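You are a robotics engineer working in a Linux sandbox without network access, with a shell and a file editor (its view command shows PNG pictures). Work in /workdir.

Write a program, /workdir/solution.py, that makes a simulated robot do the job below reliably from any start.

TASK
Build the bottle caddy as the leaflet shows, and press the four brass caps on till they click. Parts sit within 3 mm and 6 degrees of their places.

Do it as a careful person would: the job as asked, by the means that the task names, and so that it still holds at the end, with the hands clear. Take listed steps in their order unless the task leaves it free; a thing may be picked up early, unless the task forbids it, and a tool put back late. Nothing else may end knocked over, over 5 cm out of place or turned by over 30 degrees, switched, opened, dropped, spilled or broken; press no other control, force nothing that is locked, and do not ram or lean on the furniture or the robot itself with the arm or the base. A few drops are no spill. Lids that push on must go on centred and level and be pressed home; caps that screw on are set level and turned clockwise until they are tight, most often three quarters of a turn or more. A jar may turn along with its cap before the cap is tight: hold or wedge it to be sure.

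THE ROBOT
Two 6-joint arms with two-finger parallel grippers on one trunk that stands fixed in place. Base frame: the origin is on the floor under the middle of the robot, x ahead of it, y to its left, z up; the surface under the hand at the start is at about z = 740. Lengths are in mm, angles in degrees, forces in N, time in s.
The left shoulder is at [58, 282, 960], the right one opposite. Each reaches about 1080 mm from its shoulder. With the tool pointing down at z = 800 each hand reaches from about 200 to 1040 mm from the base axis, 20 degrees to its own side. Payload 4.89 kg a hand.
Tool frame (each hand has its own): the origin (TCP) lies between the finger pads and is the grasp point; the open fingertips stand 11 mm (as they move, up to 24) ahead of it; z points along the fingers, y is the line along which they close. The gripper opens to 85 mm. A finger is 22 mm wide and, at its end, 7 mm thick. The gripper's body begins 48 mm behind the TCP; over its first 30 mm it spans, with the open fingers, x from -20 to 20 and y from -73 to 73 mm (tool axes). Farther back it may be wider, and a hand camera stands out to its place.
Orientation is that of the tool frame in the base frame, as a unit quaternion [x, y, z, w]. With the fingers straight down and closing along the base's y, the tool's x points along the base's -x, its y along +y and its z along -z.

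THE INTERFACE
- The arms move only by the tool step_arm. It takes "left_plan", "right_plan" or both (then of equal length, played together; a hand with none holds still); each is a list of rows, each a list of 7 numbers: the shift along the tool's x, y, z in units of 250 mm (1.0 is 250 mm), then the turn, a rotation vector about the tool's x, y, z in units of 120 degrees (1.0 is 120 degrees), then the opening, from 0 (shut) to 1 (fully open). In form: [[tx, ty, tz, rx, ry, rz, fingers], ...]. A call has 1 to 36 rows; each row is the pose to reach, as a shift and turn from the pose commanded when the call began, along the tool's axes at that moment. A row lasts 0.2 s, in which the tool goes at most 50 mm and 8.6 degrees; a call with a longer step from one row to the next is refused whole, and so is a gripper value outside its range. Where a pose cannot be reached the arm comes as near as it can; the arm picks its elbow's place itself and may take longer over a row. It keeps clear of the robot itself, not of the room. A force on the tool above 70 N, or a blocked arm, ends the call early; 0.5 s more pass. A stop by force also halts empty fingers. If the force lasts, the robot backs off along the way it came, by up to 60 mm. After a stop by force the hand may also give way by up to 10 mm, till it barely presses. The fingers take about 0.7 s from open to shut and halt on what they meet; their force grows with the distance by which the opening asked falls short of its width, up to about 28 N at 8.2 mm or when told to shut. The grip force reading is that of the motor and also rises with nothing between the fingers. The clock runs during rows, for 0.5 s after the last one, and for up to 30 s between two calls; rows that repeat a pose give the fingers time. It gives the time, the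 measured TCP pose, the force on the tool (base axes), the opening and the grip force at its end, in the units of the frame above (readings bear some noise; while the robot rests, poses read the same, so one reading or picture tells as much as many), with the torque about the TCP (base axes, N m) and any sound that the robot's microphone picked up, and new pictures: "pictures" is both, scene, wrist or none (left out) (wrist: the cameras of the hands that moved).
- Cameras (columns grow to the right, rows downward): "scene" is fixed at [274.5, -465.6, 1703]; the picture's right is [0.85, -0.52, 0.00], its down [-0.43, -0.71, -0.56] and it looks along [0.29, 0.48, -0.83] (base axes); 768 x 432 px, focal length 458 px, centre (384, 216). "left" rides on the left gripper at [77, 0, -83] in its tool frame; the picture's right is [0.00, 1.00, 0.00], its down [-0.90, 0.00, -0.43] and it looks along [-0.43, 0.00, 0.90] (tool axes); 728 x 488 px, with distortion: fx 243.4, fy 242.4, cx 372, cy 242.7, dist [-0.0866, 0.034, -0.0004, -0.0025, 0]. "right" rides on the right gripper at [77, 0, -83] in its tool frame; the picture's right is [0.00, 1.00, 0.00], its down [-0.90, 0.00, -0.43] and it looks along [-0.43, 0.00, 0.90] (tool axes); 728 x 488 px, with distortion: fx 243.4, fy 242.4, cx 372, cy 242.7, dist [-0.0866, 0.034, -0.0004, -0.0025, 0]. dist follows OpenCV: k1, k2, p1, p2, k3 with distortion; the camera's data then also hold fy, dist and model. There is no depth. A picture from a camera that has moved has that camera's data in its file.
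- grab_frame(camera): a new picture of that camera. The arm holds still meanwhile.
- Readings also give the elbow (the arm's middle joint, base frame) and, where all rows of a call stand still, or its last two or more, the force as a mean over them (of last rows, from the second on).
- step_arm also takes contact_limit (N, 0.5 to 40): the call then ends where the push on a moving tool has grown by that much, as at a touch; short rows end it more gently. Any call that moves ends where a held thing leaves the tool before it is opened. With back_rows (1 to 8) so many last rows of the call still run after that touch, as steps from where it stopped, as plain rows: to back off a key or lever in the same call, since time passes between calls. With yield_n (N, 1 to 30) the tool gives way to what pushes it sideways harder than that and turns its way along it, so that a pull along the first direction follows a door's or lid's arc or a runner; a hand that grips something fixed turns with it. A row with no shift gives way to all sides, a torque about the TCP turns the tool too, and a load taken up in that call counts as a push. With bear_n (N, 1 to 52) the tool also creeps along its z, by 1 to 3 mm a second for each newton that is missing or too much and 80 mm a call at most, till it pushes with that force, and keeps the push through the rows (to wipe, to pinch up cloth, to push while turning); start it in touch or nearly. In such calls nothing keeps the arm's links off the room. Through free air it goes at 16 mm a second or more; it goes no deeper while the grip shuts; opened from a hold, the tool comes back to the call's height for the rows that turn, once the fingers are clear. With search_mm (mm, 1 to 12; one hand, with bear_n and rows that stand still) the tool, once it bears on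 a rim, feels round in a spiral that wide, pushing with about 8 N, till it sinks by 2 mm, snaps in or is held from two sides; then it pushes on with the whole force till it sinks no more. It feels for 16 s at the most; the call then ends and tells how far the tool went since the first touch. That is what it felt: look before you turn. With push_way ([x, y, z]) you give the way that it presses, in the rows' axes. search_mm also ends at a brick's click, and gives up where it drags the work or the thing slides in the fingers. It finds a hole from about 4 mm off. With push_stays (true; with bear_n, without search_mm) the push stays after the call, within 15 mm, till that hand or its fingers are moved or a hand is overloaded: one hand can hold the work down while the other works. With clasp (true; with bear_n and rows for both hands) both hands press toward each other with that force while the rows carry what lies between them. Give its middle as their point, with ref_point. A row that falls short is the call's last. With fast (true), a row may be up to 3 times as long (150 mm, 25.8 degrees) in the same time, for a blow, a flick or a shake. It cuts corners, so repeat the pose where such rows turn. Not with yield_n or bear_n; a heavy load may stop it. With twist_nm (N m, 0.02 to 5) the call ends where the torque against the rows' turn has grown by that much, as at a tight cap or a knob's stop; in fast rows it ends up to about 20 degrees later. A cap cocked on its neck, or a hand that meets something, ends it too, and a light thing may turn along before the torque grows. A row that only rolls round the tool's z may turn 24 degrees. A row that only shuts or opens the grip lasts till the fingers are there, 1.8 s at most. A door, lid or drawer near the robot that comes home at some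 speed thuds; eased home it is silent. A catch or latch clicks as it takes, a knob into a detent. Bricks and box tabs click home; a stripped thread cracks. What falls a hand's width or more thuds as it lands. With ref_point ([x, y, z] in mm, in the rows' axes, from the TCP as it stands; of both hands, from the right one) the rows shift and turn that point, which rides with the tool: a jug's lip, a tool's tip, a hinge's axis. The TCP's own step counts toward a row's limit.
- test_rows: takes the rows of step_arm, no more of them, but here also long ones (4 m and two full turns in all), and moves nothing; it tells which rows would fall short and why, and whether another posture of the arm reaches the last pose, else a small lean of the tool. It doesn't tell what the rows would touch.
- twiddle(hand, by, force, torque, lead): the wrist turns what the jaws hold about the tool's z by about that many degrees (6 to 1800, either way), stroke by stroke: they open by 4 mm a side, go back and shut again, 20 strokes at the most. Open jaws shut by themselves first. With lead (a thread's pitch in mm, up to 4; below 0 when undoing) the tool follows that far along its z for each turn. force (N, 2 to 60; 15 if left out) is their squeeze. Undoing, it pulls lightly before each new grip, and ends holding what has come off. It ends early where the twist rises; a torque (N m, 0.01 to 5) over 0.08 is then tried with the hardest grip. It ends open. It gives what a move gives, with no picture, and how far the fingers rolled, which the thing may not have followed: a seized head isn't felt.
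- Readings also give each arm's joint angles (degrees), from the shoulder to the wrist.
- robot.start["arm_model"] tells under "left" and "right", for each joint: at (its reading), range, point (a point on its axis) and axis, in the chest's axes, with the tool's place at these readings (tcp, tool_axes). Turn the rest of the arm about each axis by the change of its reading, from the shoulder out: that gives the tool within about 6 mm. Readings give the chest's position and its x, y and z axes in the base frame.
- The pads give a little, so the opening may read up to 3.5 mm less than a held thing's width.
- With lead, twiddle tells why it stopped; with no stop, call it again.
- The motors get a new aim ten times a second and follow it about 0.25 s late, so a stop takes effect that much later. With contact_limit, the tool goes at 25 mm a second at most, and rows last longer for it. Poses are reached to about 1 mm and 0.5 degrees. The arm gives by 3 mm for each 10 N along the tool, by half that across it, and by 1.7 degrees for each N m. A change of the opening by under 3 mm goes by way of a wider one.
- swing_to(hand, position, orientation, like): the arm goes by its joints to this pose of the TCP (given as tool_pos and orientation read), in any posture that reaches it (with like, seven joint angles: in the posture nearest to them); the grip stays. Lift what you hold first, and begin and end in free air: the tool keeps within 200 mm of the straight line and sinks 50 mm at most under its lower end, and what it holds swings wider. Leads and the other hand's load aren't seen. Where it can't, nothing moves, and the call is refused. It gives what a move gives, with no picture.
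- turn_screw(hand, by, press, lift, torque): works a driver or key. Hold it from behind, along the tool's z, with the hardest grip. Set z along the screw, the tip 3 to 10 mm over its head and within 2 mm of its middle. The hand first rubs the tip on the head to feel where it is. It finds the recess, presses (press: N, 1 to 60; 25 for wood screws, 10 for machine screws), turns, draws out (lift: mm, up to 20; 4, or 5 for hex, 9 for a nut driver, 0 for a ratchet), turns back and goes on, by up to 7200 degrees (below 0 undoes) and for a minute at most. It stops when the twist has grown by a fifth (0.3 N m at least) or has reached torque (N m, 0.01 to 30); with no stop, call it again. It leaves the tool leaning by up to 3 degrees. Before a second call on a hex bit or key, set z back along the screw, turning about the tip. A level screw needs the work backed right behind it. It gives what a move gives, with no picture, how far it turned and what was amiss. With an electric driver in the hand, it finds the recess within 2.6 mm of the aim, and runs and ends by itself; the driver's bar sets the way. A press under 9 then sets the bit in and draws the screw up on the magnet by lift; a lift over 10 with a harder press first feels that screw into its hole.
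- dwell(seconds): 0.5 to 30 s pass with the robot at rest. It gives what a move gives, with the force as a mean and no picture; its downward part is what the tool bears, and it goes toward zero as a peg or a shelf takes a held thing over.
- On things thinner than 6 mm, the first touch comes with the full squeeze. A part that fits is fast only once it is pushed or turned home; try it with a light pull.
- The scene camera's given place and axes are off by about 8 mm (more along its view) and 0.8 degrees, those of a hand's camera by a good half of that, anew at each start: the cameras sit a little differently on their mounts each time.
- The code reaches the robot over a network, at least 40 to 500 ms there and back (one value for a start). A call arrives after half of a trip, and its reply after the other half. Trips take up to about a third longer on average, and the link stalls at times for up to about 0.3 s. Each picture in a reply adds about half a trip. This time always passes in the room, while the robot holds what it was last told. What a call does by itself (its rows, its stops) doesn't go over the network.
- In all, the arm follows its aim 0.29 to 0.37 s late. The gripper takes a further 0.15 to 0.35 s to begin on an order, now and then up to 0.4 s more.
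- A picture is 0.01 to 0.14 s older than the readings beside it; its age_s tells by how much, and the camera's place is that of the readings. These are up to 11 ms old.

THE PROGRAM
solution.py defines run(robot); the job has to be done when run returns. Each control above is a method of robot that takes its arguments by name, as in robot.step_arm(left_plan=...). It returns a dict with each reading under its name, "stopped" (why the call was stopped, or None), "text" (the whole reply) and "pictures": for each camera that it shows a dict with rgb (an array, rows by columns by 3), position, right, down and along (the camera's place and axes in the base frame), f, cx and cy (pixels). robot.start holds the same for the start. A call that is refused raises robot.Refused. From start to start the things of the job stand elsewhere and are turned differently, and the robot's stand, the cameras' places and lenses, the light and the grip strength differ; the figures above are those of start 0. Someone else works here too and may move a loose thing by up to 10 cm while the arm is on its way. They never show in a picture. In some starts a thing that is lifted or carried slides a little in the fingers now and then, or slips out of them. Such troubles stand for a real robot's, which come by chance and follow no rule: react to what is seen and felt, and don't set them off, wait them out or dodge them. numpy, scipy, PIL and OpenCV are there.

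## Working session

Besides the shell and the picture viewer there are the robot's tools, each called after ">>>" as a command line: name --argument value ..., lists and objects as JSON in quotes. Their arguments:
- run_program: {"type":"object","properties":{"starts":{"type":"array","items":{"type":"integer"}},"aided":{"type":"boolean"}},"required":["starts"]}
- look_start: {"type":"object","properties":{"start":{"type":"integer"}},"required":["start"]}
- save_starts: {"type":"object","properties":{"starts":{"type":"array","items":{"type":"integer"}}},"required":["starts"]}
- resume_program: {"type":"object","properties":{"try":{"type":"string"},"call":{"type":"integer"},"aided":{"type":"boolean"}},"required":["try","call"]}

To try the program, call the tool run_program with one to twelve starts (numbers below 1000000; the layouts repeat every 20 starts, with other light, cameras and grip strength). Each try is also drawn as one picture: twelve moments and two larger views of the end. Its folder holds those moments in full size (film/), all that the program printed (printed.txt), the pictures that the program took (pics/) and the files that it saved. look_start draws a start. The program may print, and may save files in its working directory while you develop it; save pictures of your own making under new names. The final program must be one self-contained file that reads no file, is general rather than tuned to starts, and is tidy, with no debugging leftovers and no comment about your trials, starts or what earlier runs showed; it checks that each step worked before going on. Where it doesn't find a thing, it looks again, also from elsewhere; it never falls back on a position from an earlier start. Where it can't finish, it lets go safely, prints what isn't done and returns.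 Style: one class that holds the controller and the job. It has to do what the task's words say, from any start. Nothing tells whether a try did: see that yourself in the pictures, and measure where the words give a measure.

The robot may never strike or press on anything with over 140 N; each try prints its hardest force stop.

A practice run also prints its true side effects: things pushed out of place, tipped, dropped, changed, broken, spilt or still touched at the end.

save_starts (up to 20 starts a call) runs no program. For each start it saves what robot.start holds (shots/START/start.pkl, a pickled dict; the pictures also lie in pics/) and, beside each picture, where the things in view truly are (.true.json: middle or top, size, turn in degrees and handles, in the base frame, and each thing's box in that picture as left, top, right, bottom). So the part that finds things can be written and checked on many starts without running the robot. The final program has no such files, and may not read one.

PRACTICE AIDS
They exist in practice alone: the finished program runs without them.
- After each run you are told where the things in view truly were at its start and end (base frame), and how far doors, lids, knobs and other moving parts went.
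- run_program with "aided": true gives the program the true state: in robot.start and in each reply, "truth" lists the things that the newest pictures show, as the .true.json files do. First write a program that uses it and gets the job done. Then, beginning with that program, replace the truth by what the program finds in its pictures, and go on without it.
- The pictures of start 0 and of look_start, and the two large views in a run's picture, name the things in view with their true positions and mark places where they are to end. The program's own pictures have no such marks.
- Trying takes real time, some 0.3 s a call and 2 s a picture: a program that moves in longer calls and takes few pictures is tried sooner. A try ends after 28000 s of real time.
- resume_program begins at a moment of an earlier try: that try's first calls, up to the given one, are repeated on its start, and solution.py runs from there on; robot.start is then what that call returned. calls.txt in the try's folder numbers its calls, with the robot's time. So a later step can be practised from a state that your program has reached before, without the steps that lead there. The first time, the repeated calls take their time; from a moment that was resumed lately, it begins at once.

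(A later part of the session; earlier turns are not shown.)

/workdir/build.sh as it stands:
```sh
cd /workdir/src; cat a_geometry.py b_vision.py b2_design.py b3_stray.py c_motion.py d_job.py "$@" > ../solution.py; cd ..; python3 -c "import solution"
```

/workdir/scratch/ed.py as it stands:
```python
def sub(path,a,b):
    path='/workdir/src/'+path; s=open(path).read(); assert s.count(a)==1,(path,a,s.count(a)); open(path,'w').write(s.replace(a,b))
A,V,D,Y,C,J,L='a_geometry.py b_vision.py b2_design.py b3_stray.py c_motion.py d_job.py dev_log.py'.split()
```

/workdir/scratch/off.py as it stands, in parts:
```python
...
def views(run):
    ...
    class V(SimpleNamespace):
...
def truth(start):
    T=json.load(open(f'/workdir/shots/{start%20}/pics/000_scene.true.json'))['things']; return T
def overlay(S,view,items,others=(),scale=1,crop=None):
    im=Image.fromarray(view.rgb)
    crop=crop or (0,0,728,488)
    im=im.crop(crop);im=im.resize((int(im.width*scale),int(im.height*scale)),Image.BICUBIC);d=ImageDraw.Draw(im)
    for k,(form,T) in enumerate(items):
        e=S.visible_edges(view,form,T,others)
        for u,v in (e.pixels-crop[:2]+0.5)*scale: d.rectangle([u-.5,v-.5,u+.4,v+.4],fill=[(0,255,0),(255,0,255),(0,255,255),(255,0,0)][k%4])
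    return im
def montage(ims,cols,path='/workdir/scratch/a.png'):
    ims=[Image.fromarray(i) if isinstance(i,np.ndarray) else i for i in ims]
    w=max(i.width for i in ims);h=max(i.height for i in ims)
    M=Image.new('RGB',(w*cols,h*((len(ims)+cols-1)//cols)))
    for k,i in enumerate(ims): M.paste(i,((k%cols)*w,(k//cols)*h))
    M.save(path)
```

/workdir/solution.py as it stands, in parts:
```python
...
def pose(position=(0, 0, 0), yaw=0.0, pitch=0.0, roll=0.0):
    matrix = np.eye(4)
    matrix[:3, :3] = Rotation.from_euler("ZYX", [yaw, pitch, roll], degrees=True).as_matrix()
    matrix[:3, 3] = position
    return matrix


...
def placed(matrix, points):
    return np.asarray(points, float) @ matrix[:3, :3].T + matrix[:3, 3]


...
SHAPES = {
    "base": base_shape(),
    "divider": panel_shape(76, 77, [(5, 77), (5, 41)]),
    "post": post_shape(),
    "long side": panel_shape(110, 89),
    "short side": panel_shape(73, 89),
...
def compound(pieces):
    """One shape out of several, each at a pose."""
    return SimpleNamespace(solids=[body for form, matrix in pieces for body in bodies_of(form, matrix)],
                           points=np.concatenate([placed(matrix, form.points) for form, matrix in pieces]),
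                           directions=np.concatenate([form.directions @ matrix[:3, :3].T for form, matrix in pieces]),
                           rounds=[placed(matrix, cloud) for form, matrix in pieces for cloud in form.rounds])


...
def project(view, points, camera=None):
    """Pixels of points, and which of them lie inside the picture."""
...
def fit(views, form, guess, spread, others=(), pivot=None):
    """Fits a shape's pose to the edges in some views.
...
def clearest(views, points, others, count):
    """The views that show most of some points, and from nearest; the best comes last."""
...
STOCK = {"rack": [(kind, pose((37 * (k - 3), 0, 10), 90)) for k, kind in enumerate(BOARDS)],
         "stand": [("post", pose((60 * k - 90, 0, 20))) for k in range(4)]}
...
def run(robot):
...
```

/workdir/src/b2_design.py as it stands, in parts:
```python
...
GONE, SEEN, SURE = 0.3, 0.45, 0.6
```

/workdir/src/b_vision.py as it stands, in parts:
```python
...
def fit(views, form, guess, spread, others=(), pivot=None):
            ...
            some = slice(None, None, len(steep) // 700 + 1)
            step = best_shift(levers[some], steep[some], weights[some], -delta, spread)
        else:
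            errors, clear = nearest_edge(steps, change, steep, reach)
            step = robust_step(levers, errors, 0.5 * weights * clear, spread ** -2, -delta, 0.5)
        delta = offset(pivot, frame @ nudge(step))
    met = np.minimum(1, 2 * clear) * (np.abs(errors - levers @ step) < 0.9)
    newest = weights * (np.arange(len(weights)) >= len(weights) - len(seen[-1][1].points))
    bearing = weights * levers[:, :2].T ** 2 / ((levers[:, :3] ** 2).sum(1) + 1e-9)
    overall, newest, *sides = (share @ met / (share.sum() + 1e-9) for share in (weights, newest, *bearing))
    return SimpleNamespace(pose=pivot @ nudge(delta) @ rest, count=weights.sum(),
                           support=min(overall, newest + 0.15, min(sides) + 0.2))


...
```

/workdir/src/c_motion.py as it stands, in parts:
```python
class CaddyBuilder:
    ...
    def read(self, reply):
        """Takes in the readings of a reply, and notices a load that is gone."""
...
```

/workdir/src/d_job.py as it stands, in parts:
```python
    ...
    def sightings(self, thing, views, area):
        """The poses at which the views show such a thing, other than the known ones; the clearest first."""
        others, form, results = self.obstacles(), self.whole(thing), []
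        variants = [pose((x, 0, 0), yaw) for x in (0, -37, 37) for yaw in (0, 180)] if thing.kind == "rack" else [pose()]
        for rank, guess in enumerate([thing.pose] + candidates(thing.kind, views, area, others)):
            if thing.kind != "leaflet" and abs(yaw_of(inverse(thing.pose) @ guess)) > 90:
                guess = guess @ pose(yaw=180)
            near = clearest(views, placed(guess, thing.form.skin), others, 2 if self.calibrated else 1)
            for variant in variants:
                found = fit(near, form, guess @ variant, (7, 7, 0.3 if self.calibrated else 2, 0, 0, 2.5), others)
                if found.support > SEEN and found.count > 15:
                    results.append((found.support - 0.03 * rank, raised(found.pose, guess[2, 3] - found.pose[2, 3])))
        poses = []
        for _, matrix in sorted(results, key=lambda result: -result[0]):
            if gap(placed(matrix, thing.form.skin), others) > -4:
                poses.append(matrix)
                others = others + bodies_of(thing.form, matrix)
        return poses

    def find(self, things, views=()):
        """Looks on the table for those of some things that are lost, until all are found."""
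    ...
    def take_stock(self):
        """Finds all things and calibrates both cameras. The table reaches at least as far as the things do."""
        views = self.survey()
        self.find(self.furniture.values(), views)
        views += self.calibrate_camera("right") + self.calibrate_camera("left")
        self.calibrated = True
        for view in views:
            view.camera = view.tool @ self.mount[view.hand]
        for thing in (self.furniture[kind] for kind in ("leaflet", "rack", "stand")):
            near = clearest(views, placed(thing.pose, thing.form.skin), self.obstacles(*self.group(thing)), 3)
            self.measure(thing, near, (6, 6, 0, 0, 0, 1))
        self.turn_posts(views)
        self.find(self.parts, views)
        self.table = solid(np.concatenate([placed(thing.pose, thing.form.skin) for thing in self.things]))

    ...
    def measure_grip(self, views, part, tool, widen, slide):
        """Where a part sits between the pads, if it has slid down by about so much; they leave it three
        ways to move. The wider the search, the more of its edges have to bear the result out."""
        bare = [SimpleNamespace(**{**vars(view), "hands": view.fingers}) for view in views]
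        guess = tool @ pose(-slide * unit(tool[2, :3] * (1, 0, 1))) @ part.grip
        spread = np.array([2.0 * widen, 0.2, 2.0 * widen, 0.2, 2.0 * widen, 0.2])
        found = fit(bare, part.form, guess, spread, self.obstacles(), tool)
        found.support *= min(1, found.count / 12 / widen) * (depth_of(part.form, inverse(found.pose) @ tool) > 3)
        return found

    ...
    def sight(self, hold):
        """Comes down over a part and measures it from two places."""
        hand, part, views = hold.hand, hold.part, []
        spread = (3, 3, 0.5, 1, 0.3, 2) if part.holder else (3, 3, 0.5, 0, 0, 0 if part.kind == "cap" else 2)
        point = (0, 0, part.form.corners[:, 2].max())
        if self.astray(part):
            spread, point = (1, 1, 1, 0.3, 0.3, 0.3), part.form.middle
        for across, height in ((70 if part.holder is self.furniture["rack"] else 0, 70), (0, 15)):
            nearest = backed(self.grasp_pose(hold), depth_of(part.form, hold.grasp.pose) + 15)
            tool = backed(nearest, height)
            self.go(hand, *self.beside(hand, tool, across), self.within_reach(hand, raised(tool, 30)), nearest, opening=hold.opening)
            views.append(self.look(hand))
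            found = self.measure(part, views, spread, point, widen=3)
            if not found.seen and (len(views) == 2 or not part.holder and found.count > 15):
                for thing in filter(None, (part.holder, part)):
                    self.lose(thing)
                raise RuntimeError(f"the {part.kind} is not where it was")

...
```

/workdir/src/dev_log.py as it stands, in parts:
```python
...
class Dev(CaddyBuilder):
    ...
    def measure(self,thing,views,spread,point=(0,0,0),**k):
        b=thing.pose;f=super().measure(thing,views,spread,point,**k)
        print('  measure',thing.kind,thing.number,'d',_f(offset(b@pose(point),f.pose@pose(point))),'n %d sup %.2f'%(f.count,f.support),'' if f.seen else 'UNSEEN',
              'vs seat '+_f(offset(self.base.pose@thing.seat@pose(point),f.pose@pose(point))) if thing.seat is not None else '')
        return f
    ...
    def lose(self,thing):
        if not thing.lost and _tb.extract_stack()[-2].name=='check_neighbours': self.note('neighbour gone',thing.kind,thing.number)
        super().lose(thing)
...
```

```bash
cd /workdir/scratch; ls ../runs | wc -l; ls ../runs | tr '\n' ' '; cat > t40.py <<'E'
from off import *
import solution as S, time
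from multiprocessing import Pool
def one(run):
    try: V=views(run)
    except Exception as e: return None
    if len(V)<27 or not hasattr(V[-1],'holders'): return None
    T=truth(int(run.split('start')[1])); x,y,_=[t for t in T if 'handle' in t['name']][0]['centre']
    true=S.pose((x,y-111,740),90)
    form=S.compound([(S.SHAPES['rack'],np.eye(4))]+[(S.SHAPES[k],p) for k,p in S.STOCK['rack']])
    guess=true@S.pose((3,-3,0),1)
    variants=[S.pose((x,0,0),yaw) for x in (0,-37,37) for yaw in (0,180)]
    out=[]
    for z in (2,5):
        near=S.clearest(V[:8],S.placed(guess,S.SHAPES['rack'].skin),[],3)
        sup=np.array([[S.fit([v],form,guess@va,(7,7,z,0,0,2.5),[]).support for v in near] for va in variants])
        for n in (1,2,3):
            m=sup[:,-n:].mean(1); out.append('%.2f/%.2f'%(m[0],m[1:].max()))
    return run+' '+' '.join(out)
if __name__=='__main__':
    import os
    runs=[r for r in sorted(os.listdir('../runs')) if r>='010']
    with Pool(2) as p:
        for r in p.imap(one,runs):
            if r: print(r,flush=True)
E
OMP_NUM_THREADS=1 timeout 570 python3 t40.py
```

```text
56
002_start0 003_start0 004_start0 005_start0 005_start13 005_start4 006_start0 006_start15 006_start2 006_start4 007_start2 008_start0 009_start21 009_start29 009_start33 009_start38 010_start41 010_start43 010_start45 010_start46 010_start47 010_start48 010_start50 010_start51 010_start52 010_start54 010_start56 010_start57 011_start60 011_start61 011_start62 011_start63 011_start64 011_start65 011_start66 011_start67 011_start69 011_start72 011_start75 011_start78 012_start21 012_start46 012_start50 012_start51 013_start80 013_start82 013_start83 013_start84 013_start85 013_start89 013_start93 013_start94 013_start95 013_start96 013_start98 013_start99 010_start41 0.90/0.50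 0.82/0.50 0.86/0.48 0.90/0.54 0.82/0.48 0.86/0.47
010_start43 0.88/0.55 0.77/0.41 0.81/0.43 0.88/0.55 0.77/0.41 0.81/0.43
010_start45 0.90/0.56 0.92/0.56 0.88/0.48 0.90/0.57 0.92/0.56 0.88/0.48
010_start46 0.91/0.62 0.92/0.59 0.89/0.49 0.91/0.62 0.92/0.59 0.89/0.50
010_start47 0.92/0.61 0.83/0.45 0.87/0.45 0.92/0.61 0.83/0.45 0.87/0.45
010_start48 0.91/0.60 0.91/0.63 0.93/0.53 0.92/0.58 0.92/0.63 0.93/0.55
010_start50 0.91/0.56 0.87/0.41 0.88/0.50 0.91/0.57 0.86/0.43 0.88/0.51
010_start51 0.87/0.52 0.82/0.41 0.86/0.43 0.87/0.52 0.82/0.38 0.86/0.41
010_start52 0.43/0.44 0.63/0.39 0.74/0.47 0.92/0.57 0.88/0.49 0.90/0.57
010_start54 0.91/0.59 0.90/0.46 0.89/0.43 0.91/0.58 0.90/0.42 0.89/0.44
010_start56 0.87/0.52 0.82/0.40 0.86/0.42 0.87/0.52 0.81/0.54 0.86/0.52
010_start57 0.92/0.56 0.85/0.43 0.87/0.47 0.92/0.56 0.85/0.43 0.87/0.47
011_start60 0.91/0.56 0.91/0.63 0.91/0.55 0.91/0.56 0.91/0.64 0.91/0.56
011_start61 0.86/0.54 0.81/0.44 0.84/0.45 0.86/0.54 0.82/0.47 0.84/0.48
011_start62 0.89/0.58 0.88/0.44 0.88/0.51 0.89/0.57 0.88/0.44 0.88/0.51
011_start63 0.89/0.54 0.83/0.43 0.85/0.45 0.88/0.53 0.83/0.43 0.85/0.45
011_start64 0.89/0.59 0.91/0.60 0.87/0.50 0.90/0.60 0.91/0.61 0.87/0.50
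011_start65 0.92/0.58 0.94/0.56 0.91/0.48 0.92/0.58 0.94/0.56 0.91/0.48
011_start66 0.93/0.61 0.92/0.58 0.85/0.47 0.93/0.60 0.92/0.58 0.85/0.48
011_start67 0.88/0.53 0.83/0.41 0.87/0.43 0.88/0.53 0.83/0.41 0.87/0.43
011_start69 0.88/0.53 0.83/0.41 0.85/0.44 0.88/0.53 0.83/0.42 0.85/0.44
011_start72 0.89/0.50 0.88/0.45 0.90/0.53 0.89/0.50 0.88/0.45 0.90/0.53
011_start75 0.92/0.62 0.94/0.57 0.87/0.48 0.92/0.61 0.94/0.57 0.86/0.50
011_start78 0.91/0.58 0.90/0.57 0.85/0.51 0.91/0.58 0.90/0.57 0.85/0.51
012_start21 0.91/0.54 0.87/0.42 0.89/0.42 0.91/0.55 0.86/0.51 0.89/0.50
012_start46 0.91/0.60 0.91/0.58 0.88/0.49 0.91/0.63 0.91/0.59 0.88/0.51
012_start50 0.91/0.56 0.87/0.41 0.88/0.49 0.91/0.56 0.86/0.41 0.87/0.50
012_start51 0.88/0.54 0.82/0.39 0.86/0.42 0.88/0.54 0.82/0.40 0.86/0.42
013_start80 0.91/0.55 0.91/0.65 0.90/0.56 0.91/0.55 0.91/0.65 0.90/0.56
013_start82 0.88/0.58 0.79/0.45 0.82/0.50 0.88/0.58 0.79/0.45 0.82/0.51
013_start83 0.90/0.56 0.85/0.46 0.86/0.47 0.90/0.55 0.85/0.47 0.86/0.47
013_start84 0.90/0.56 0.92/0.60 0.91/0.51 0.90/0.56 0.92/0.60 0.91/0.51
013_start85 0.46/0.54 0.70/0.53 0.60/0.46 0.89/0.56 0.92/0.55 0.87/0.47
013_start89 0.84/0.56 0.76/0.44 0.80/0.44 0.84/0.58 0.78/0.45 0.81/0.45
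013_start93 0.87/0.52 0.89/0.62 0.86/0.51 0.87/0.52 0.89/0.60 0.86/0.51
013_start94 0.44/0.42 0.36/0.35 0.43/0.35 0.87/0.55 0.81/0.42 0.83/0.42
013_start95 0.92/0.60 0.92/0.59 0.89/0.48 0.92/0.60 0.92/0.59 0.89/0.47
013_start96 0.89/0.54 0.80/0.41 0.85/0.58 0.89/0.54 0.81/0.43 0.85/0.60
013_start98 0.88/0.60 0.92/0.55 0.85/0.47 0.88/0.60 0.92/0.55 0.85/0.47
013_start99 0.88/0.58 0.84/0.45 0.87/0.46 0.88/0.57 0.84/0.43 0.87/0.43
```

```bash
cd /workdir; cat > scratch/t41.py <<'E'
import glob,re,collections,numpy as np
D=collections.defaultdict(list)
for f in sorted(glob.glob('/workdir/runs/01[0-3]*/printed.txt')):
    L=open(f).read().split('\n'); k=None
    for l in L:
        if l.startswith('== INSTALL') or ' relay ' in l: k=0
        m=re.match(r'  measure (.*) (\d+) d .* n (\d+) sup ([\d.]+)',l)
        if m and k is not None:
            if k<2 and m[1] not in('base',): D[m[1],k].append((float(m[4]),int(m[3]),f.split('/')[-2]))
            k+=1
for key in sorted(D):
    v=sorted(D[key]); print(key,len(v),'median %.2f'%np.median([x[0] for x in v]),[(a,b,c[-2:]) for a,b,c in v[:7]])
E
python3 scratch/t41.py; grep -n "grip [14]\|stuck\|INSERT\|truth of load" runs/013_start94/printed.txt | sed -n 1,75p | cut -c1-150
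```

```text
('cap', 0) 90 median 0.89 [(0.62, 64, '85'), (0.63, 48, '65'), (0.76, 46, '65'), (0.78, 61, '51'), (0.8, 62, '51'), (0.81, 59, '96'), (0.81, 65, '51')]
('cap', 1) 90 median 0.91 [(0.65, 134, '85'), (0.71, 97, '65'), (0.8, 98, '65'), (0.82, 133, '51'), (0.82, 135, '51'), (0.83, 109, '41'), (0.83, 119, '96')]
('divider', 0) 74 median 0.90 [(0.04, 134, '85'), (0.65, 124, '45'), (0.65, 124, '62'), (0.68, 123, '50'), (0.68, 130, '62'), (0.77, 181, '89'), (0.79, 125, '67')]
('divider', 1) 74 median 0.91 [(0.21, 228, '85'), (0.69, 309, '84'), (0.72, 253, '62'), (0.74, 253, '45'), (0.74, 277, '45'), (0.75, 302, '56'), (0.76, 266, '52')]
('handle', 0) 24 median 0.85 [(0.46, 253, '57'), (0.57, 175, '52'), (0.64, 143, '46'), (0.65, 142, '52'), (0.69, 142, '47'), (0.72, 143, '41'), (0.74, 141, '51')]
('handle', 1) 24 median 0.84 [(0.57, 362, '52'), (0.57, 548, '57'), (0.61, 328, '46'), (0.63, 301, '41'), (0.65, 297, '47'), (0.69, 298, '52'), (0.71, 296, '51')]
('long rail', 0) 54 median 0.98 [(0.0, 234, '48'), (0.04, 235, '41'), (0.94, 228, '94'), (0.96, 230, '50'), (0.96, 230, '80'), (0.96, 232, '89'), (0.96, 233, '50')]
('long rail', 1) 52 median 0.96 [(0.15, 455, '95'), (0.15, 459, '99'), (0.15, 468, '93'), (0.17, 455, '83'), (0.77, 321, '94'), (0.92, 457, '94'), (0.93, 452, '84')]
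('long side', 0) 62 median 0.94 [(0.72, 177, '51'), (0.74, 185, '54'), (0.74, 211, '57'), (0.78, 183, '54'), (0.79, 184, '54'), (0.8, 160, '56'), (0.8, 183, '54')]
('long side', 1) 52 median 0.90 [(0.73, 357, '51'), (0.74, 297, '80'), (0.77, 433, '56'), (0.79, 433, '43'), (0.8, 417, '57'), (0.81, 327, '51'), (0.82, 415, '41')]
('post', 0) 134 median 0.80 [(0.52, 81, '82'), (0.53, 82, '67'), (0.53, 83, '99'), (0.55, 88, '21'), (0.57, 89, '67'), (0.57, 92, '83'), (0.58, 77, '51')]
('post', 1) 134 median 0.82 [(0.57, 227, '21'), (0.58, 213, '82'), (0.61, 235, '83'), (0.64, 209, '51'), (0.65, 216, '67'), (0.66, 222, '98'), (0.66, 286, '52')]
('short rail', 0) 47 median 0.99 [(0.2, 240, '47'), (0.85, 180, '50'), (0.85, 180, '50'), (0.9, 180, '46'), (0.95, 179, '85'), (0.95, 196, '98'), (0.96, 179, '47')]
('short rail', 1) 46 median 0.97 [(0.85, 345, '50'), (0.91, 345, '50'), (0.93, 329, '80'), (0.94, 329, '89'), (0.94, 345, '84'), (0.95, 345, '83'), (0.96, 345, '41')]
('short side', 0) 50 median 0.97 [(0.71, 112, '56'), (0.73, 134, '41'), (0.79, 98, '57'), (0.81, 135, '51'), (0.83, 134, '56'), (0.86, 164, '96'), (0.86, 168, '46')]
('short side', 1) 50 median 0.95 [(0.74, 277, '56'), (0.83, 274, '47'), (0.86, 245, '41'), (0.86, 266, '83'), (0.88, 275, '46'), (0.88, 277, '98'), (0.88, 290, '89')]
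127:     truth of load in tool axes [0.4 -0.0 0.0] tilt 0 own tilt 0.1 
131:  grip 1 0 d [-0.7 0.1 -1.0 -0.1 0.5 0.0] n 107 sup 0.91
132:     truth of load in tool axes [0.3 -0.0 -1.0] tilt 0 own tilt 0.1 after update
135:     truth of load in tool axes [0.7 -0.3 -0.7] tilt 0 own tilt 0.1 
139:  grip 1 0 d [0.0 0.0 -1.3 -0.0 0.2 0.0] n 69 sup 0.95
140:     truth of load in tool axes [0.7 -0.4 -0.6] tilt 0 own tilt 0.1 after update
141:  INSERT divider
147:  INSERTED 9
168:     truth of load in tool axes [-0.7 0.4 3.5] tilt 0 own tilt 0.3 
172:  grip 1 0 d [-0.3 0.0 -0.3 0.0 0.2 -0.0] n 84 sup 0.66
173:  grip 4 0.0 d [-0.3 -0.0 3.1 0.0 -0.5 0.0] n 38 sup 0.59
174:  grip 4 12.0 d [-0.2 -0.0 3.5 0.0 -0.4 -0.0] n 37 sup 0.63
175:  grip 4 24.0 d [0.4 -0.0 18.3 0.0 -2.2 -0.0] n 43 sup 0.37
176:     truth of load in tool axes [-0.7 0.4 3.7] tilt 0 own tilt 0.3 after update
179:     truth of load in tool axes [-0.8 0.1 3.8] tilt 0 own tilt 0.1 
183:  grip 1 0 d [0.5 -0.0 1.9 -0.0 0.2 -0.0] n 122 sup 0.80
184:     truth of load in tool axes [-1.5 -0.1 2.0] tilt 0 own tilt 0.3 after update
185:  INSERT divider
194:  INSERTED 17
218:     truth of load in tool axes [0.2 0.1 -0.3] tilt 1 own tilt 0.7 
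223:  grip 1 0 d [-0.5 -0.0 -0.1 0.0 -0.1 -0.0] n 59 sup 0.88
224:     truth of load in tool axes [0.1 0.0 -0.2] tilt 1 own tilt 0.5 after update
227:     truth of load in tool axes [0.2 -0.5 -0.2] tilt 0 own tilt 0.3 
231:  grip 1 0 d [-0.1 -0.0 -0.4 0.0 0.3 -0.0] n 75 sup 0.73
232:  grip 4 0.0 d [-1.1 -0.0 -1.3 0.0 1.3 -0.0] n 74 sup 0.82
233:  grip 4 12.0 d [-0.9 -0.0 -0.9 0.0 1.1 -0.0] n 74 sup 0.84
234:  grip 4 24.0 d [0.6 -0.0 27.8 0.0 -2.0 -0.0] n 102 sup 0.48
235:  grip 4 36.0 d [-0.6 -0.0 34.0 0.0 1.6 -0.0] n 97 sup 0.47
236:     truth of load in tool axes [0.7 -0.3 0.8] tilt 0 own tilt 1.0 after update
237:  INSERT post
247:  INSERTED 20
268:     truth of load in tool axes [-0.0 0.2 15.0] tilt 2 own tilt 0.1 
272:  grip 1 0 d [-0.6 -0.0 0.2 0.0 0.8 -0.0] n 192 sup 0.82
273:     truth of load in tool axes [-0.0 0.4 15.1] tilt 2 own tilt 0.1 after update
276:     truth of load in tool axes [-0.2 0.2 15.3] tilt 2 own tilt 0.1 
280:  grip 1 0 d [-0.1 -0.0 -0.5 0.0 0.8 -0.0] n 65 sup 0.81
281:     truth of load in tool axes [-0.5 0.3 15.8] tilt 2 own tilt 0.8 after update
282:  INSERT post
289:!! 431.1 post stuck at 15.6
291:     truth of load in tool axes [-0.5 0.2 14.7] tilt 1 own tilt 0.1 
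293:  grip 1 0 d [-0.5 -0.0 -0.3 0.0 0.5 -0.0] n 66 sup 0.81
294:     truth of load in tool axes [-0.5 0.2 14.7] tilt 1 own tilt 0.1 after update
302:!! 451.6 post stuck at 15.4
304:     truth of load in tool axes [-0.9 0.4 14.5] tilt 0 own tilt 0.1 
306:  grip 1 0 d [-0.3 -0.0 -0.5 0.0 0.3 -0.0] n 65 sup 0.80
307:     truth of load in tool axes [-0.9 0.4 14.5] tilt 0 own tilt 0.1 after update
315:!! 472.0 post stuck at 15.2
317:     truth of load in tool axes [-0.8 -0.0 14.3] tilt 0 own tilt 0.3 
319:  grip 1 0 d [-0.3 -0.0 -0.5 0.0 -0.6 -0.0] n 66 sup 0.82
320:     truth of load in tool axes [-0.8 -0.0 14.3] tilt 0 own tilt 0.3 after update
331:!! 497.0 post stuck at 15.3
333:     truth of load in tool axes [-0.5 0.4 14.4] tilt 1 own tilt 0.3 
335:  grip 1 0 d [-0.0 -0.0 -0.9 0.0 0.3 -0.0] n 63 sup 0.80
336:     truth of load in tool axes [-0.5 0.4 14.4] tilt 1 own tilt 0.3 after update
345:!! 519.0 post stuck at 14.6
347:     truth of load in tool axes [-1.0 0.0 13.7] tilt 0 own tilt 0.2 
349:  grip 1 0 d [-0.4 -0.0 -0.2 0.0 -0.1 0.0] n 66 sup 0.85
350:     truth of load in tool axes [-1.0 0.0 13.7] tilt 0 own tilt 0.2 after update
358:!! 539.8 post stuck at 14.2
360:     truth of load in tool axes [-0.6 -0.5 13.3] tilt 1 own tilt 0.3 
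362:  grip 1 0 d [-0.3 -0.0 0.2 -0.0 0.2 -0.0] n 66 sup 0.81
363:     truth of load in tool axes [-0.6 -0.5 13.3] tilt 1 own tilt 0.3 after update
373:     truth of load in tool axes [-0.1 -0.3 13.5] tilt 1 own tilt 0.4 
375:  grip 1 0 d [-0.1 -0.0 -0.1 0.0 -0.0 0.0] n 93 sup 0.88
376:     truth of load in tool axes [-0.1 -0.3 13.5] tilt 1 own tilt 0.4 after update
377:  INSERT post
384:!! 576.3 post stuck at 13.8
386:     truth of load in tool axes [-1.3 0.1 13.3] tilt 0 own tilt 0.6 
388:  grip 1 0 d [-0.4 -0.0 -0.6 0.0 -0.9 0.0] n 79 sup 0.77
389:  grip 4 0.0 d [-0.5 -0.0 13.3 0.0 -0.9 -0.0] n 90 sup 0.90
390:  grip 4 12.0 d [-0.5 -0.0 13.7 0.0 -0.9 -0.0] n 90 sup 0.89
391:  grip 4 24.0 d [-0.5 -0.0 13.9 0.0 -0.9 -0.0] n 90 sup 0.89
392:  grip 4 36.0 d [-0.7 -0.0 35.8 0.0 -0.9 0.0] n 89 sup 0.84
394:     truth of load in tool axes [-0.3 0.2 -0.0] tilt 0 own tilt 0.6 after update
395:  INSERTED 20
```

```bash
cd /workdir/scratch; cat t35.py t35.sh; grep -n "TROUBLE\|slid" ../runs/013_start98/printed.txt | cut -c1-160
```

```text
# offline replay of grip updates against the truth
from off import *
import solution as S,os,io,contextlib
r0=SimpleNamespace(start=pickle.load(open('/workdir/shots/0/start.pkl','rb')))
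class C(S.CaddyBuilder):
    def look(s,hand): return s.V[hand]
    def obstacles(s,*k): return s.obs
    def measure_grip(s,views,part,tool,widen,slide):
        f=super().measure_grip(views,part,tool,widen,slide); s.log.append('%d/%d:%s n%d s%.2f'%(widen,slide,S._f(S.offset(np.eye(4),S.inverse(tool)@f.pose@S.inverse(part.grip))[[0,2,4]]),f.count,f.support)); return f
c=C(r0); E={}
kinds=os.environ.get('K','').split(',')
for run in sys.argv[1:]:
    V=views(run); cur=None
    for a,b in zip(V,V[1:]):
        held=[(j,t) for j,t in enumerate(a.things) if t[2] is not None]
        if not held: cur=None; continue
        j,(kind,P,G,seat)=held[0]; tool=P@S.inverse(G)
        if cur is None or cur.j!=j: cur=SimpleNamespace(j=j,kind=kind,form=S.SHAPES[kind],grip=G,n=0)
        if kinds!=[''] and kind not in kinds: continue
        if a.hand==b.hand or S.length(tool[:3,3]-a.tool[:3,3])>1.5 or b.things[j][2] is None or cur.n>3: continue
        if S.length((b.things[j][1]@S.inverse(b.things[j][2]))[:3,3]-a.tool[:3,3])>1.5: continue
        a.rgb,b.rgb; cur.n+=1; cur.pose=a.tool@cur.grip
        c.V={a.hand:a,b.hand:b}; c.tool[a.hand]=a.tool; c.load[a.hand]=cur; c.log=[]
        c.obs=[x for k,(kd,p,g,s) in enumerate(b.things) if g is None and kd in S.SHAPES for x in S.bodies_of(S.SHAPES[kd],p)]
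        f=cur.form; mid=(f.skin.min(0)+f.skin.max(0))/2; c0=S.placed(cur.pose,mid)
        T=sorted((t for v in (b,a) for t in v.truth or [] if S._K(t)==kind),key=lambda t:S.length(c0-t['centre']))
        c.update_grip(a.hand,None,4 if cur.n==1 else 1); c1=S.placed(a.tool@cur.grip,mid)
        if T and S.length(c0-T[0]['centre'])<45:
            e0,e1=(a.tool[:3,:3].T@(T[0]['centre']-x) for x in (c0,c1))
            if cur.n>1: E.setdefault(kind,[]).append((*e0[[0,2]],*e1[[0,2]]))
            if cur.n>1 and (abs(e1[0])>1.6 or abs(e1[2])>2.2) or np.abs(e1-e0).max()>2: print(run[-11:],kind,a.index,cur.n,'before',e0.round(1),'after',e1.round(1),c.log if np.abs(e1).max()>2 else '',flush=True)
        elif S.length(c1-c0)>1.5: print(run[-11:],kind,a.index,'no truth, moved',(c1-c0).round(1),c.log)
for k,e in E.items(): e=np.array(e); print(k,len(e),'rms before/after',np.sqrt((e**2).mean(0)),'max',np.abs(e).max(0))
(python3 t35.py 012_start21 012_start50 010_start41 010_start45 010_start47 010_start48 010_start56 > o1.txt 2>&1 & python3 t35.py 012_start46 012_start51 010_start46 010_start52 010_start57 010_start51 010_start43 010_start54 > o2.txt 2>&1; wait); cat o1.txt o2.txt | grep -v '\] $' | cut -c1-280
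571:!! 703.3 short side TROUBLE the post is not where it was
1044:!! 1438.4 cap slid [-6.0 13.4 -2.6]
1129:!! 1525.4 cap TROUBLE the cap did not go in
```

```bash
cd /workdir; sed -n 552,590p runs/013_start98/printed.txt | cut -c1-190; echo ...; sed -n 1025,1062p runs/013_start98/printed.txt | cut -c1-190
```

```text
    l 685.7 2 [509.5 355.9 825.0] yaw 0.2 d [-0.4 -0.3 -0.7] F [-0.0 0.2 -0.2] w 5.9    
    l 687.2 4 [509.8 355.3 860.1] yaw 0.2 d [-0.1 -0.9 -0.6] F [0.4 -1.6 -0.6] w 5.9    
    l 691.6 18 [392.4 -18.4 993.6] yaw -72.5 d [0.0 -0.9 -0.7] F [-0.2 -0.8 -0.3] w 5.9    
  view 98 left
     truth of load in tool axes [-0.4 0.4 0.2] tilt 0 own tilt 0.4 
  measure base 1 d [-0.1 0.2 0.0 -0.0 -0.0 -0.1] n 1255 sup 0.74  
  measure post 11 d [0.2 -0.3 0.0 -0.2 0.4 0.2] n 172 sup 0.79  vs seat [-0.2 -0.5 -0.4 0.2 0.4 0.3]
  measure post 12 d [-0.2 -0.5 -0.0 0.2 -0.1 0.2] n 85 sup 0.79  vs seat [-0.5 -0.0 0.1 0.2 -0.3 0.0]
    r 698.4 26 [619.5 -89.9 977.5] yaw 149.6 d [-0.9 -0.4 -4.2] F [0.1 0.4 -0.3] w 85.1    
  view 99 right
  grip 1 0 d [0.3 0.0 0.6 -0.0 -0.2 -0.0] n 105 sup 0.88
     truth of load in tool axes [0.3 0.4 -0.2] tilt 0 own tilt 0.4 after update
    l 700.7 6 [458.3 3.9 947.1] yaw -72.2 d [-0.5 0.2 0.8] F [-0.7 0.4 0.7] w 5.9    
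  view 100 left
     truth of load in tool axes [0.4 -0.3 0.7] tilt 0 own tilt 0.1 
  measure base 1 d [0.1 -0.1 0.0 -0.0 -0.0 0.0] n 2391 sup 0.74  
  measure post 11 d [-0.0 -0.0 -0.0 -0.1 -0.0 0.1] n 172 sup 0.27 UNSEEN vs seat [-0.2 -0.5 -0.4 0.1 0.4 0.4]
  measure post 12 d [0.0 -0.2 -0.0 0.1 0.0 0.3] n 131 sup 0.67  vs seat [-0.4 -0.2 0.1 0.3 -0.3 0.4]
    l 703.3 4 [458.4 3.9 1046.6] yaw -72.2 d [-0.4 0.2 0.3] F [0.4 -0.3 -0.3] w 5.9    
!! 703.3 short side TROUBLE the post is not where it was
Trouble: the post is not where it was.
    r 709.3 26 [415.9 -519.8 1046.8] yaw -0.3 d [-4.1 0.2 -3.2] F [0.5 -0.4 0.2] w 85.1    
!! 709.3 short side relay short side early 0s left [0 -0 75] z[-0.0 0.0 -1.0] t6 o0 c0.0 to [510 282 750] yaw 180 tilt 0 c9.1
    l 713.4 16 [508.9 281.9 891.7] yaw 0.0 d [-0.7 -0.2 0.8] F [0.6 0.2 -0.8] w 5.9    
    r 718.0 19 [509.5 95.2 945.0] yaw 89.6 d [0.2 0.1 -4.2] F [0.2 -0.4 1.2] w 85.1    
  view 101 left
     truth of load in tool axes [-0.7 -0.1 0.0] tilt 0 own tilt 0.2 
  view 102 right
  grip 1 0 d [-0.3 -0.0 0.7 0.0 0.0 -0.0] n 182 sup 0.99
     truth of load in tool axes [-0.7 -0.1 0.0] tilt 0 own tilt 0.2 after update
  INSERT short side
    l 719.7 2 [508.6 282.1 848.6] yaw -0.1 d [-1.0 0.0 -0.3] F [-0.5 0.7 -0.3] w 5.9 rel [0.7 0.1 23.7 0.1 0.2 -0.1]   
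    l 720.8 2 [509.4 281.6 848.5] yaw -0.1 d [-0.6 -0.5 -0.5] F [-0.5 -0.3 -0.3] w 5.9 rel [-0.1 0.6 23.6 0.1 0.2 -0.1]   
    l 722.1 3 [509.4 281.6 848.5] yaw -0.1 d [-0.6 -0.5 -0.5] F [-0.0 0.1 -0.6] w 5.9 rel [-0.1 0.6 23.6 0.1 0.2 -0.1]   
    l 724.4 8 [510.1 281.7 840.5] yaw 0.0 d [0.1 -0.4 -0.9] F [0.6 -0.1 0.1] w 5.9 rel [-0.8 0.5 15.6 0.1 0.2 0.0]   4
    l 726.3 6 [510.2 281.6 828.5] yaw 0.0 d [0.2 -0.5 -0.2] F [0.0 0.6 -0.5] w 5.9 rel [-0.9 0.6 3.6 0.1 0.2 0.0]   4
    l 728.0 10 [510.6 281.5 825.1] yaw -0.1 d [0.6 -0.6 6.0] F [-0.4 0.0 0.1] w 5.9 rel [-1.2 0.7 0.2 0.1 0.1 -0.1] CONTACT  4
  INSERTED 10
    l 729.9 6 [510.6 281.4 825.1] yaw 0.0 d [0.0 -0.1 0.0] F [0.1 -0.1 -0.1] w 10.1    
...
  view 186 right
  measure cap 19 d [0.1 -0.3 0.0 0.0 0.0 -0.0] n 65 sup 1.00  
    r 1419.8 3 [669.0 -125.2 813.0] yaw -0.3 d [-3.2 -0.5 0.6] F [0.0 0.2 -0.6] w 34.1    
  view 187 right
  measure cap 19 d [-0.1 0.0 0.1 0.0 0.0 0.0] n 129 sup 1.00  
    r 1421.2 2 [669.2 -126.5 788.2] yaw -0.3 d [-3.0 -1.9 0.1] F [0.7 0.2 -0.4] w 34.1    
    r 1422.3 2 [671.3 -124.1 788.2] yaw -0.3 d [-3.2 -0.9 0.1] F [-0.1 -0.5 0.2] w 34.1    
    r 1424.1 2 [672.4 -124.8 767.1] yaw -0.3 d [-2.1 -1.6 1.0] F [0.1 0.8 0.3] w 34.1    5
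    r 1425.7 2 [672.4 -124.8 767.1] yaw -0.3 d [-2.1 -1.6 1.0] F [0.0 -0.1 0.1] w 19.7    
    r 1427.2 4 [672.6 -123.8 801.3] yaw -0.3 d [-1.9 -0.6 0.2] F [0.1 0.4 -1.1] w 19.7    
    r 1432.6 23 [772.0 20.0 972.8] yaw 106.8 d [-0.8 -0.6 0.4] F [0.2 -0.1 -0.4] w 19.7    
  view 188 right
  measure base 1 d [0.1 -1.1 -0.0 0.0 -0.0 0.2] n 899 sup 0.82  
  measure post 13 d [-0.1 0.1 -0.0 0.1 -0.2 -0.3] n 55 sup 0.82  vs seat [1.0 -0.8 -0.1 0.6 -0.3 -0.3]
    l 1438.4 21 [771.7 174.0 1012.2] yaw -110.0 d [1.4 -0.4 0.0] F [0.0 -1.0 -0.1] w 85.1    
  view 189 left
  grip 1 0 d [-0.3 -0.0 0.5 0.0 0.3 -0.0] n 33 sup 0.36
  grip 4 0.0 d [1.7 -0.0 1.1 0.0 4.5 0.0] n 30 sup 0.53
  grip 4 12.0 d [-6.0 -0.0 13.4 0.0 -2.6 0.0] n 56 sup 0.81
!! 1438.4 cap slid [-6.0 13.4 -2.6]
    r 1440.6 5 [706.4 -6.3 937.9] yaw 107.2 d [-1.6 -0.2 -0.1] F [0.0 0.2 -0.5] w 19.7    
  view 190 right
  measure base 1 d [0.1 0.1 -0.0 0.0 -0.0 0.0] n 1849 sup 0.79  
  measure post 13 d [-0.5 -0.4 -0.0 -0.1 0.1 -0.1] n 96 sup 0.89  vs seat [0.4 -1.2 -0.1 0.4 -0.2 -0.3]
    l 1442.9 2 [771.7 174.1 1012.2] yaw -110.0 d [0.8 -0.1 0.0] F [-0.4 0.5 -0.3] w 85.1    
  view 191 left
  grip 1 0 d [0.4 0.0 -1.3 -0.0 0.1 -0.0] n 50 sup 0.18
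  grip 4 0.0 d [8.0 -0.0 -11.6 0.0 -0.7 0.0] n 28 sup 0.50
  INSERT cap
    r 1444.3 2 [707.5 -6.8 919.7] yaw 107.2 d [-1.2 -0.5 0.7] F [0.1 0.3 -0.4] w 19.7 rel [-0.3 1.1 13.7 -0.2 0.2 -0.4]   
    r 1445.4 2 [707.4 -6.8 919.6] yaw 107.2 d [-1.8 -0.8 0.9] F [-0.1 0.1 0.0] w 19.7 rel [-0.2 1.2 13.6 -0.1 0.1 -0.4]   
    r 1446.8 3 [707.4 -6.8 919.6] yaw 107.2 d [-1.8 -0.8 0.9] F [-0.0 -0.1 -0.3] w 19.7 rel [-0.2 1.2 13.6 -0.1 0.1 -0.4]   
    r 1449.3 9 [707.5 -6.9 910.4] yaw 107.2 d [-1.7 -0.9 0.3] F [0.7 -0.5 0.6] w 19.7 rel [-0.3 1.1 4.4 -0.1 0.1 -0.4]   4
    r 1450.4 2 [707.4 -6.9 909.4] yaw 107.2 d [-1.8 -0.9 0.7] F [0.3 0.5 0.0] w 19.7 rel [-0.3 1.2 3.4 -0.1 0.1 -0.4]   4
    r 1452.8 9 [707.8 -6.8 903.6] yaw 107.2 d [-1.4 -0.8 4.3] F [0.0 -0.6 1.0] w 19.7 rel [-0.3 0.8 -2.4 -0.1 0.1 -0.4] CONTACT  4
    r 1454.8 8 [708.0 -7.2 903.1] yaw 107.2 d [0.2 -0.4 5.1] F [0.7 -0.9 1.1] w 19.7 rel [-0.7 0.8 -2.9 -0.1 0.1 -0.4] CONTACT  7
    r 1457.1 8 [708.5 -7.7 901.2] yaw 107.2 d [0.5 -0.5 3.2] F [-0.5 -1.7 6.5] w 19.7 rel [-1.4 0.3 -4.8 -0.3 0.1 -0.4]   10
  view 192 right
```

```bash
cd /workdir/scratch; cat > t42.py <<'E'
from off import *
import solution as S
V=views('013_start98'); ims=[]
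for i,j in ((189,189),(191,191)):
    v=V[i]; k,P,G,_=[t for t in v.things if t[2] is not None][0]
    u=S.project(v,P[:3,3][None])[0][0].astype(int); crop=(u[0]-50,u[1]-50,u[0]+50,u[1]+50); v.rgb
    v.hands=v.fingers
    ims+=[overlay(S,v,[],scale=4,crop=crop),overlay(S,v,[(S.SHAPES[k],P)],scale=4,crop=crop)]
montage(ims,4)
E
python3 t42.py
```

```text
(no output)
```

View /workdir/scratch/a.png

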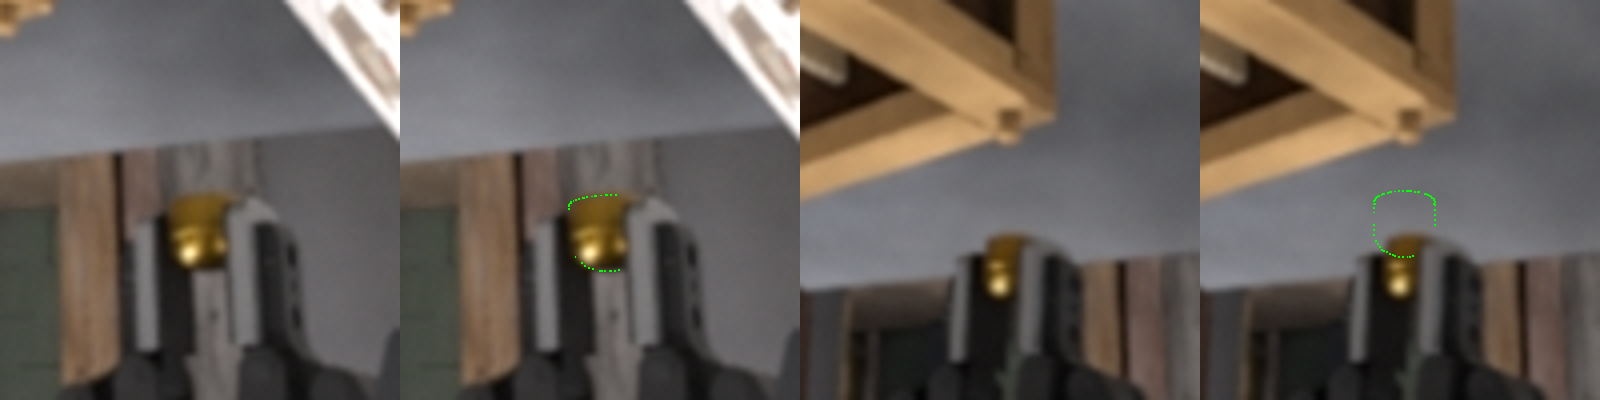

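```bash
cd /workdir/scratch; cp -r ../src src_v6; cat > t35.sh <<'E'
(python3 t35.py 013_start94 013_start98 013_start80 013_start82 013_start83 013_start84 010_start41 010_start45 010_start47 010_start48 010_start56 > o1.txt 2>&1 & python3 t35.py 013_start85 013_start89 013_start93 013_start95 013_start96 013_start99 012_start46 012_start51 010_start52 010_start57 010_start43  > o2.txt 2>&1; wait); cat o1.txt o2.txt | grep -v '\] $' | cut -c1-280
E
python3 - <<'E'
from ed import *
sub(V,'''    bearing = weights * levers[:, :2].T ** 2 / ((levers[:, :3] ** 2).sum(1) + 1e-9)
    overall, newest, *sides = (share @ met / (share.sum() + 1e-9) for share in (weights, newest, *bearing))
''','''    freest = np.argsort(-spread[:3], kind="stable")[:2]
    bearing = weights * levers[:, freest].T ** 2 / ((levers[:, :3] ** 2).sum(1) + 1e-9)
    overall = weights @ met / weights.sum()
    newest, *sides = ((share @ met + doubt * overall) / (share.sum() + doubt) for share, doubt in zip((newest, *bearing), (8, 1, 1)))
''')
sub(J,'''        found.support *= min(1, found.count / 12 / widen) *''','''        found.support *= min(1, found.count / (12 if widen == 1 else 80)) *''')
sub(J,'''                found = fit(near, form, guess @ variant, (7, 7, 0.3 if self.calibrated else 2, 0, 0, 2.5), others)''','''                found = fit(near, form, guess @ variant, (7, 7, 0.3 if self.calibrated else 5, 0, 0, 2.5), others)''')
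sub(J,'''            self.measure(thing, near, (6, 6, 0, 0, 0, 1))
''','''            if self.measure(thing, near, (6, 6, 0, 0, 0, 1)).support < SURE and thing.kind in STOCK:
                self.lose(thing)
        self.find(self.furniture.values(), views)
''')
sub(J,'''if not found.seen and (len(views) == 2 or not part.holder and found.count > 15):''','''if not found.seen and (len(views) == 2 or found.count > 15):''')
E
cd ..; sh build.sh dev_log.py; cd scratch; export OMP_NUM_THREADS=1; time sh t35.sh
```

```text
013_start94 long rail 236 3 before [-11.1  -0.3  17.9] after [-17.6  -0.3  18.5] ['1/0:[-1.9 -3.3 -0.1] n200 s0.14', '4/0:[-0.1 -0.7 15.6] n184 s0.73', '4/12:[0.0 -0.7 15.6] n184 s0.74']
013_start98 cap 184 no truth, moved [ 0.2  0.3 -1.5] ['1/0:[-0.3 1.5 -0.1] n26 s0.45', '4/0:[0.7 2.6 -1.4] n29 s0.17', '4/12:[0.3 3.8 0.7] n34 s0.17']
013_start80 cap 163 no truth, moved [ 0.2  0.2 -2.9] ['1/0:[-0.3 2.9 0.1] n25 s0.90']
013_start82 post 74 3 before [25.4  0.4 -5.1] after [25.4  0.4 -5.1] ['1/0:[0.3 -1.3 -0.4] n145 s0.22', '4/0:[-3.2 -8.7 0.0] n134 s0.25', '4/12:[-17.6 -1.3 -6.3] n172 s0.32', '4/24:[-0.3 31.7 -12.1] n197 s0.35', '4/36:[4.6 19.2 -2.0] n174 s0.29']
010_start41 long side 87 2 before [7.5 0.1 1.8] after [2.7 0.1 2.7] ['1/0:[2.0 -2.0 1.6] n78 s0.86']
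010_start41 long side 89 3 before [2.2 0.2 2.4] after [2.2 0.2 2.4] ['1/0:[0.1 -0.1 -0.2] n77 s1.00']
010_start41 long side 91 4 before [2.3 1.  2. ] after [2.3 1.  2. ] ['1/0:[0.2 -0.2 -0.4] n78 s1.00']
010_start47 post 71 2 before [-0.8 -0.5 -0.4] after [-0.2 -0.4 -5.6] ['1/0:[-0.4 -0.2 -0.2] n81 s0.71', '4/0:[-0.4 5.3 -0.3] n81 s0.92', '4/12:[-0.4 9.4 -0.3] n82 s0.62', '4/24:[0.7 23.4 -2.2] n78 s0.80', '4/36:[0.1 42.5 -2.6] n95 s0.35']
010_start47 handle 121 2 before [ 0.2  0.6 -0. ] after [0.8 0.6 3.6] ['1/0:[0.5 -3.1 -0.6] n143 s0.58', '4/0:[0.8 -3.7 -0.8] n144 s0.70', '4/12:[0.8 -3.5 -0.8] n144 s0.66', '4/24:[1.7 4.2 -0.4] n147 s0.49']
010_start47 handle 123 3 before [0.2 0.5 3.7] after [0.2 0.5 3.7] ['1/0:[-0.0 -0.2 -0.6] n143 s0.73', '4/0:[0.0 -0.2 -0.6] n144 s0.72', '4/12:[0.1 -0.1 -0.6] n143 s0.73', '4/24:[1.1 7.9 0.1] n146 s0.48']
010_start47 handle 125 4 before [ 0.8 -0.1  3.2] after [ 0.8 -0.1  3.2] ['1/0:[0.4 -0.2 -0.3] n151 s0.60', '4/0:[-0.9 -0.9 -0.3] n142 s0.67', '4/12:[0.4 0.1 -0.1] n151 s0.60', '4/24:[0.3 4.2 0.1] n149 s0.52']
divider 24 rms before/after [0.64 1.02 0.68 0.84] max [1.54 3.8  1.54 1.77]
post 53 rms before/after [3.53 1.   3.52 1.21] max [25.36  5.08 25.36  5.63]
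long side 27 rms before/after [1.61 1.1  0.88 0.95] max [7.51 3.58 2.73 2.73]
short side 28 rms before/after [0.5  1.09 0.58 0.45] max [0.94 5.45 0.94 1.16]
handle 11 rms before/after [0.76 1.55 0.79 1.9 ] max [1.26 3.72 1.26 3.72]
long rail 21 rms before/after [2.5  4.05 3.85 4.1 ] max [11.14 17.87 17.57 18.46]
short rail 18 rms before/after [0.38 0.8  0.4  0.75] max [0.9  1.33 0.9  1.22]
013_start95 cap 161 no truth, moved [ 0.3 -0.2 -2.3] ['1/0:[-0.4 2.3 -0.0] n23 s0.95']
013_start96 post 80 3 before [-5.   0.1 10.4] after [-5.   0.1 10.4] ['1/0:[0.1 -0.9 -0.7] n113 s0.30', '4/0:[-5.9 -10.7 -10.8] n108 s0.49', '4/12:[-15.1 -6.5 -6.0] n104 s0.42']
012_start46 post 75 2 before [-0.8 -0.2  2.3] after [-0.8 -0.2  2.3] ['1/0:[-0.6 1.2 0.4] n125 s0.95']
010_start52 divider 46 2 before [-0.7  0.3  3.5] after [1.  0.3 2.4] ['1/0:[-1.2 1.1 -0.8] n34 s0.76', '4/0:[-1.4 1.7 -0.9] n34 s0.35', '4/12:[-1.8 3.2 -0.1] n36 s0.30']
010_start52 post 54 2 before [-0.5  0.3 -0.2] after [ -0.7   0.4 -32.8] ['1/0:[-0.3 -0.6 0.5] n138 s0.57', '4/0:[-0.4 -0.9 0.6] n138 s0.56', '4/12:[-0.2 15.4 0.7] n127 s0.82', '4/24:[-0.1 17.6 0.6] n123 s0.70', '4/36:[0.0 32.5 0.5] n120 s0.83']
010_start52 short side 110 2 before [ 0.2 -0.1  3.7] after [ 0.2 -0.1  3.7] ['1/0:[-0.3 -0.0 0.5] n30 s0.19', '4/0:[-1.7 -13.4 0.1] n43 s0.31', '4/12:[0.1 11.7 0.2] n1 s0.01', '4/24:[0.1 23.8 0.1] n1 s0.00']
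010_start52 short side 112 3 before [0.9 0.1 4. ] after [0.9 0.1 4. ] ['1/0:[0.0 -0.0 -0.0] n13 s0.11', '4/0:[-3.4 -13.3 3.7] n42 s0.35', '4/12:[0.8 11.6 0.3] n1 s0.01', '4/24:[1.5 23.9 0.0] n0 s0.00']
010_start43 post 47 2 before [0.5 0.1 2.6] after [0.5 0.1 2.6] ['1/0:[-0.2 0.9 0.5] n135 s0.81']
divider 21 rms before/after [0.63 1.42 0.69 0.96] max [1.31 4.34 1.31 2.42]
post 47 rms before/after [0.89 1.77 0.9  5.08] max [ 5.01 10.43  5.01 32.76]
long side 23 rms before/after [0.4  0.45 0.42 0.5 ] max [1.13 1.01 1.13 1.04]
short side 21 rms before/after [0.37 1.23 0.41 1.23] max [0.89 3.98 1.14 3.98]
handle 13 rms before/after [1.45 0.54 0.51 0.59] max [3.55 0.99 1.31 0.99]
long rail 22 rms before/after [0.5  1.08 0.5  0.92] max [1.06 2.16 1.06 1.46]
short rail 20 rms before/after [0.56 0.81 0.63 0.79] max [1.08 1.3  1.29 1.3 ]
real	1m18.233s
user	2m31.646s
sys	0m1.453s
```

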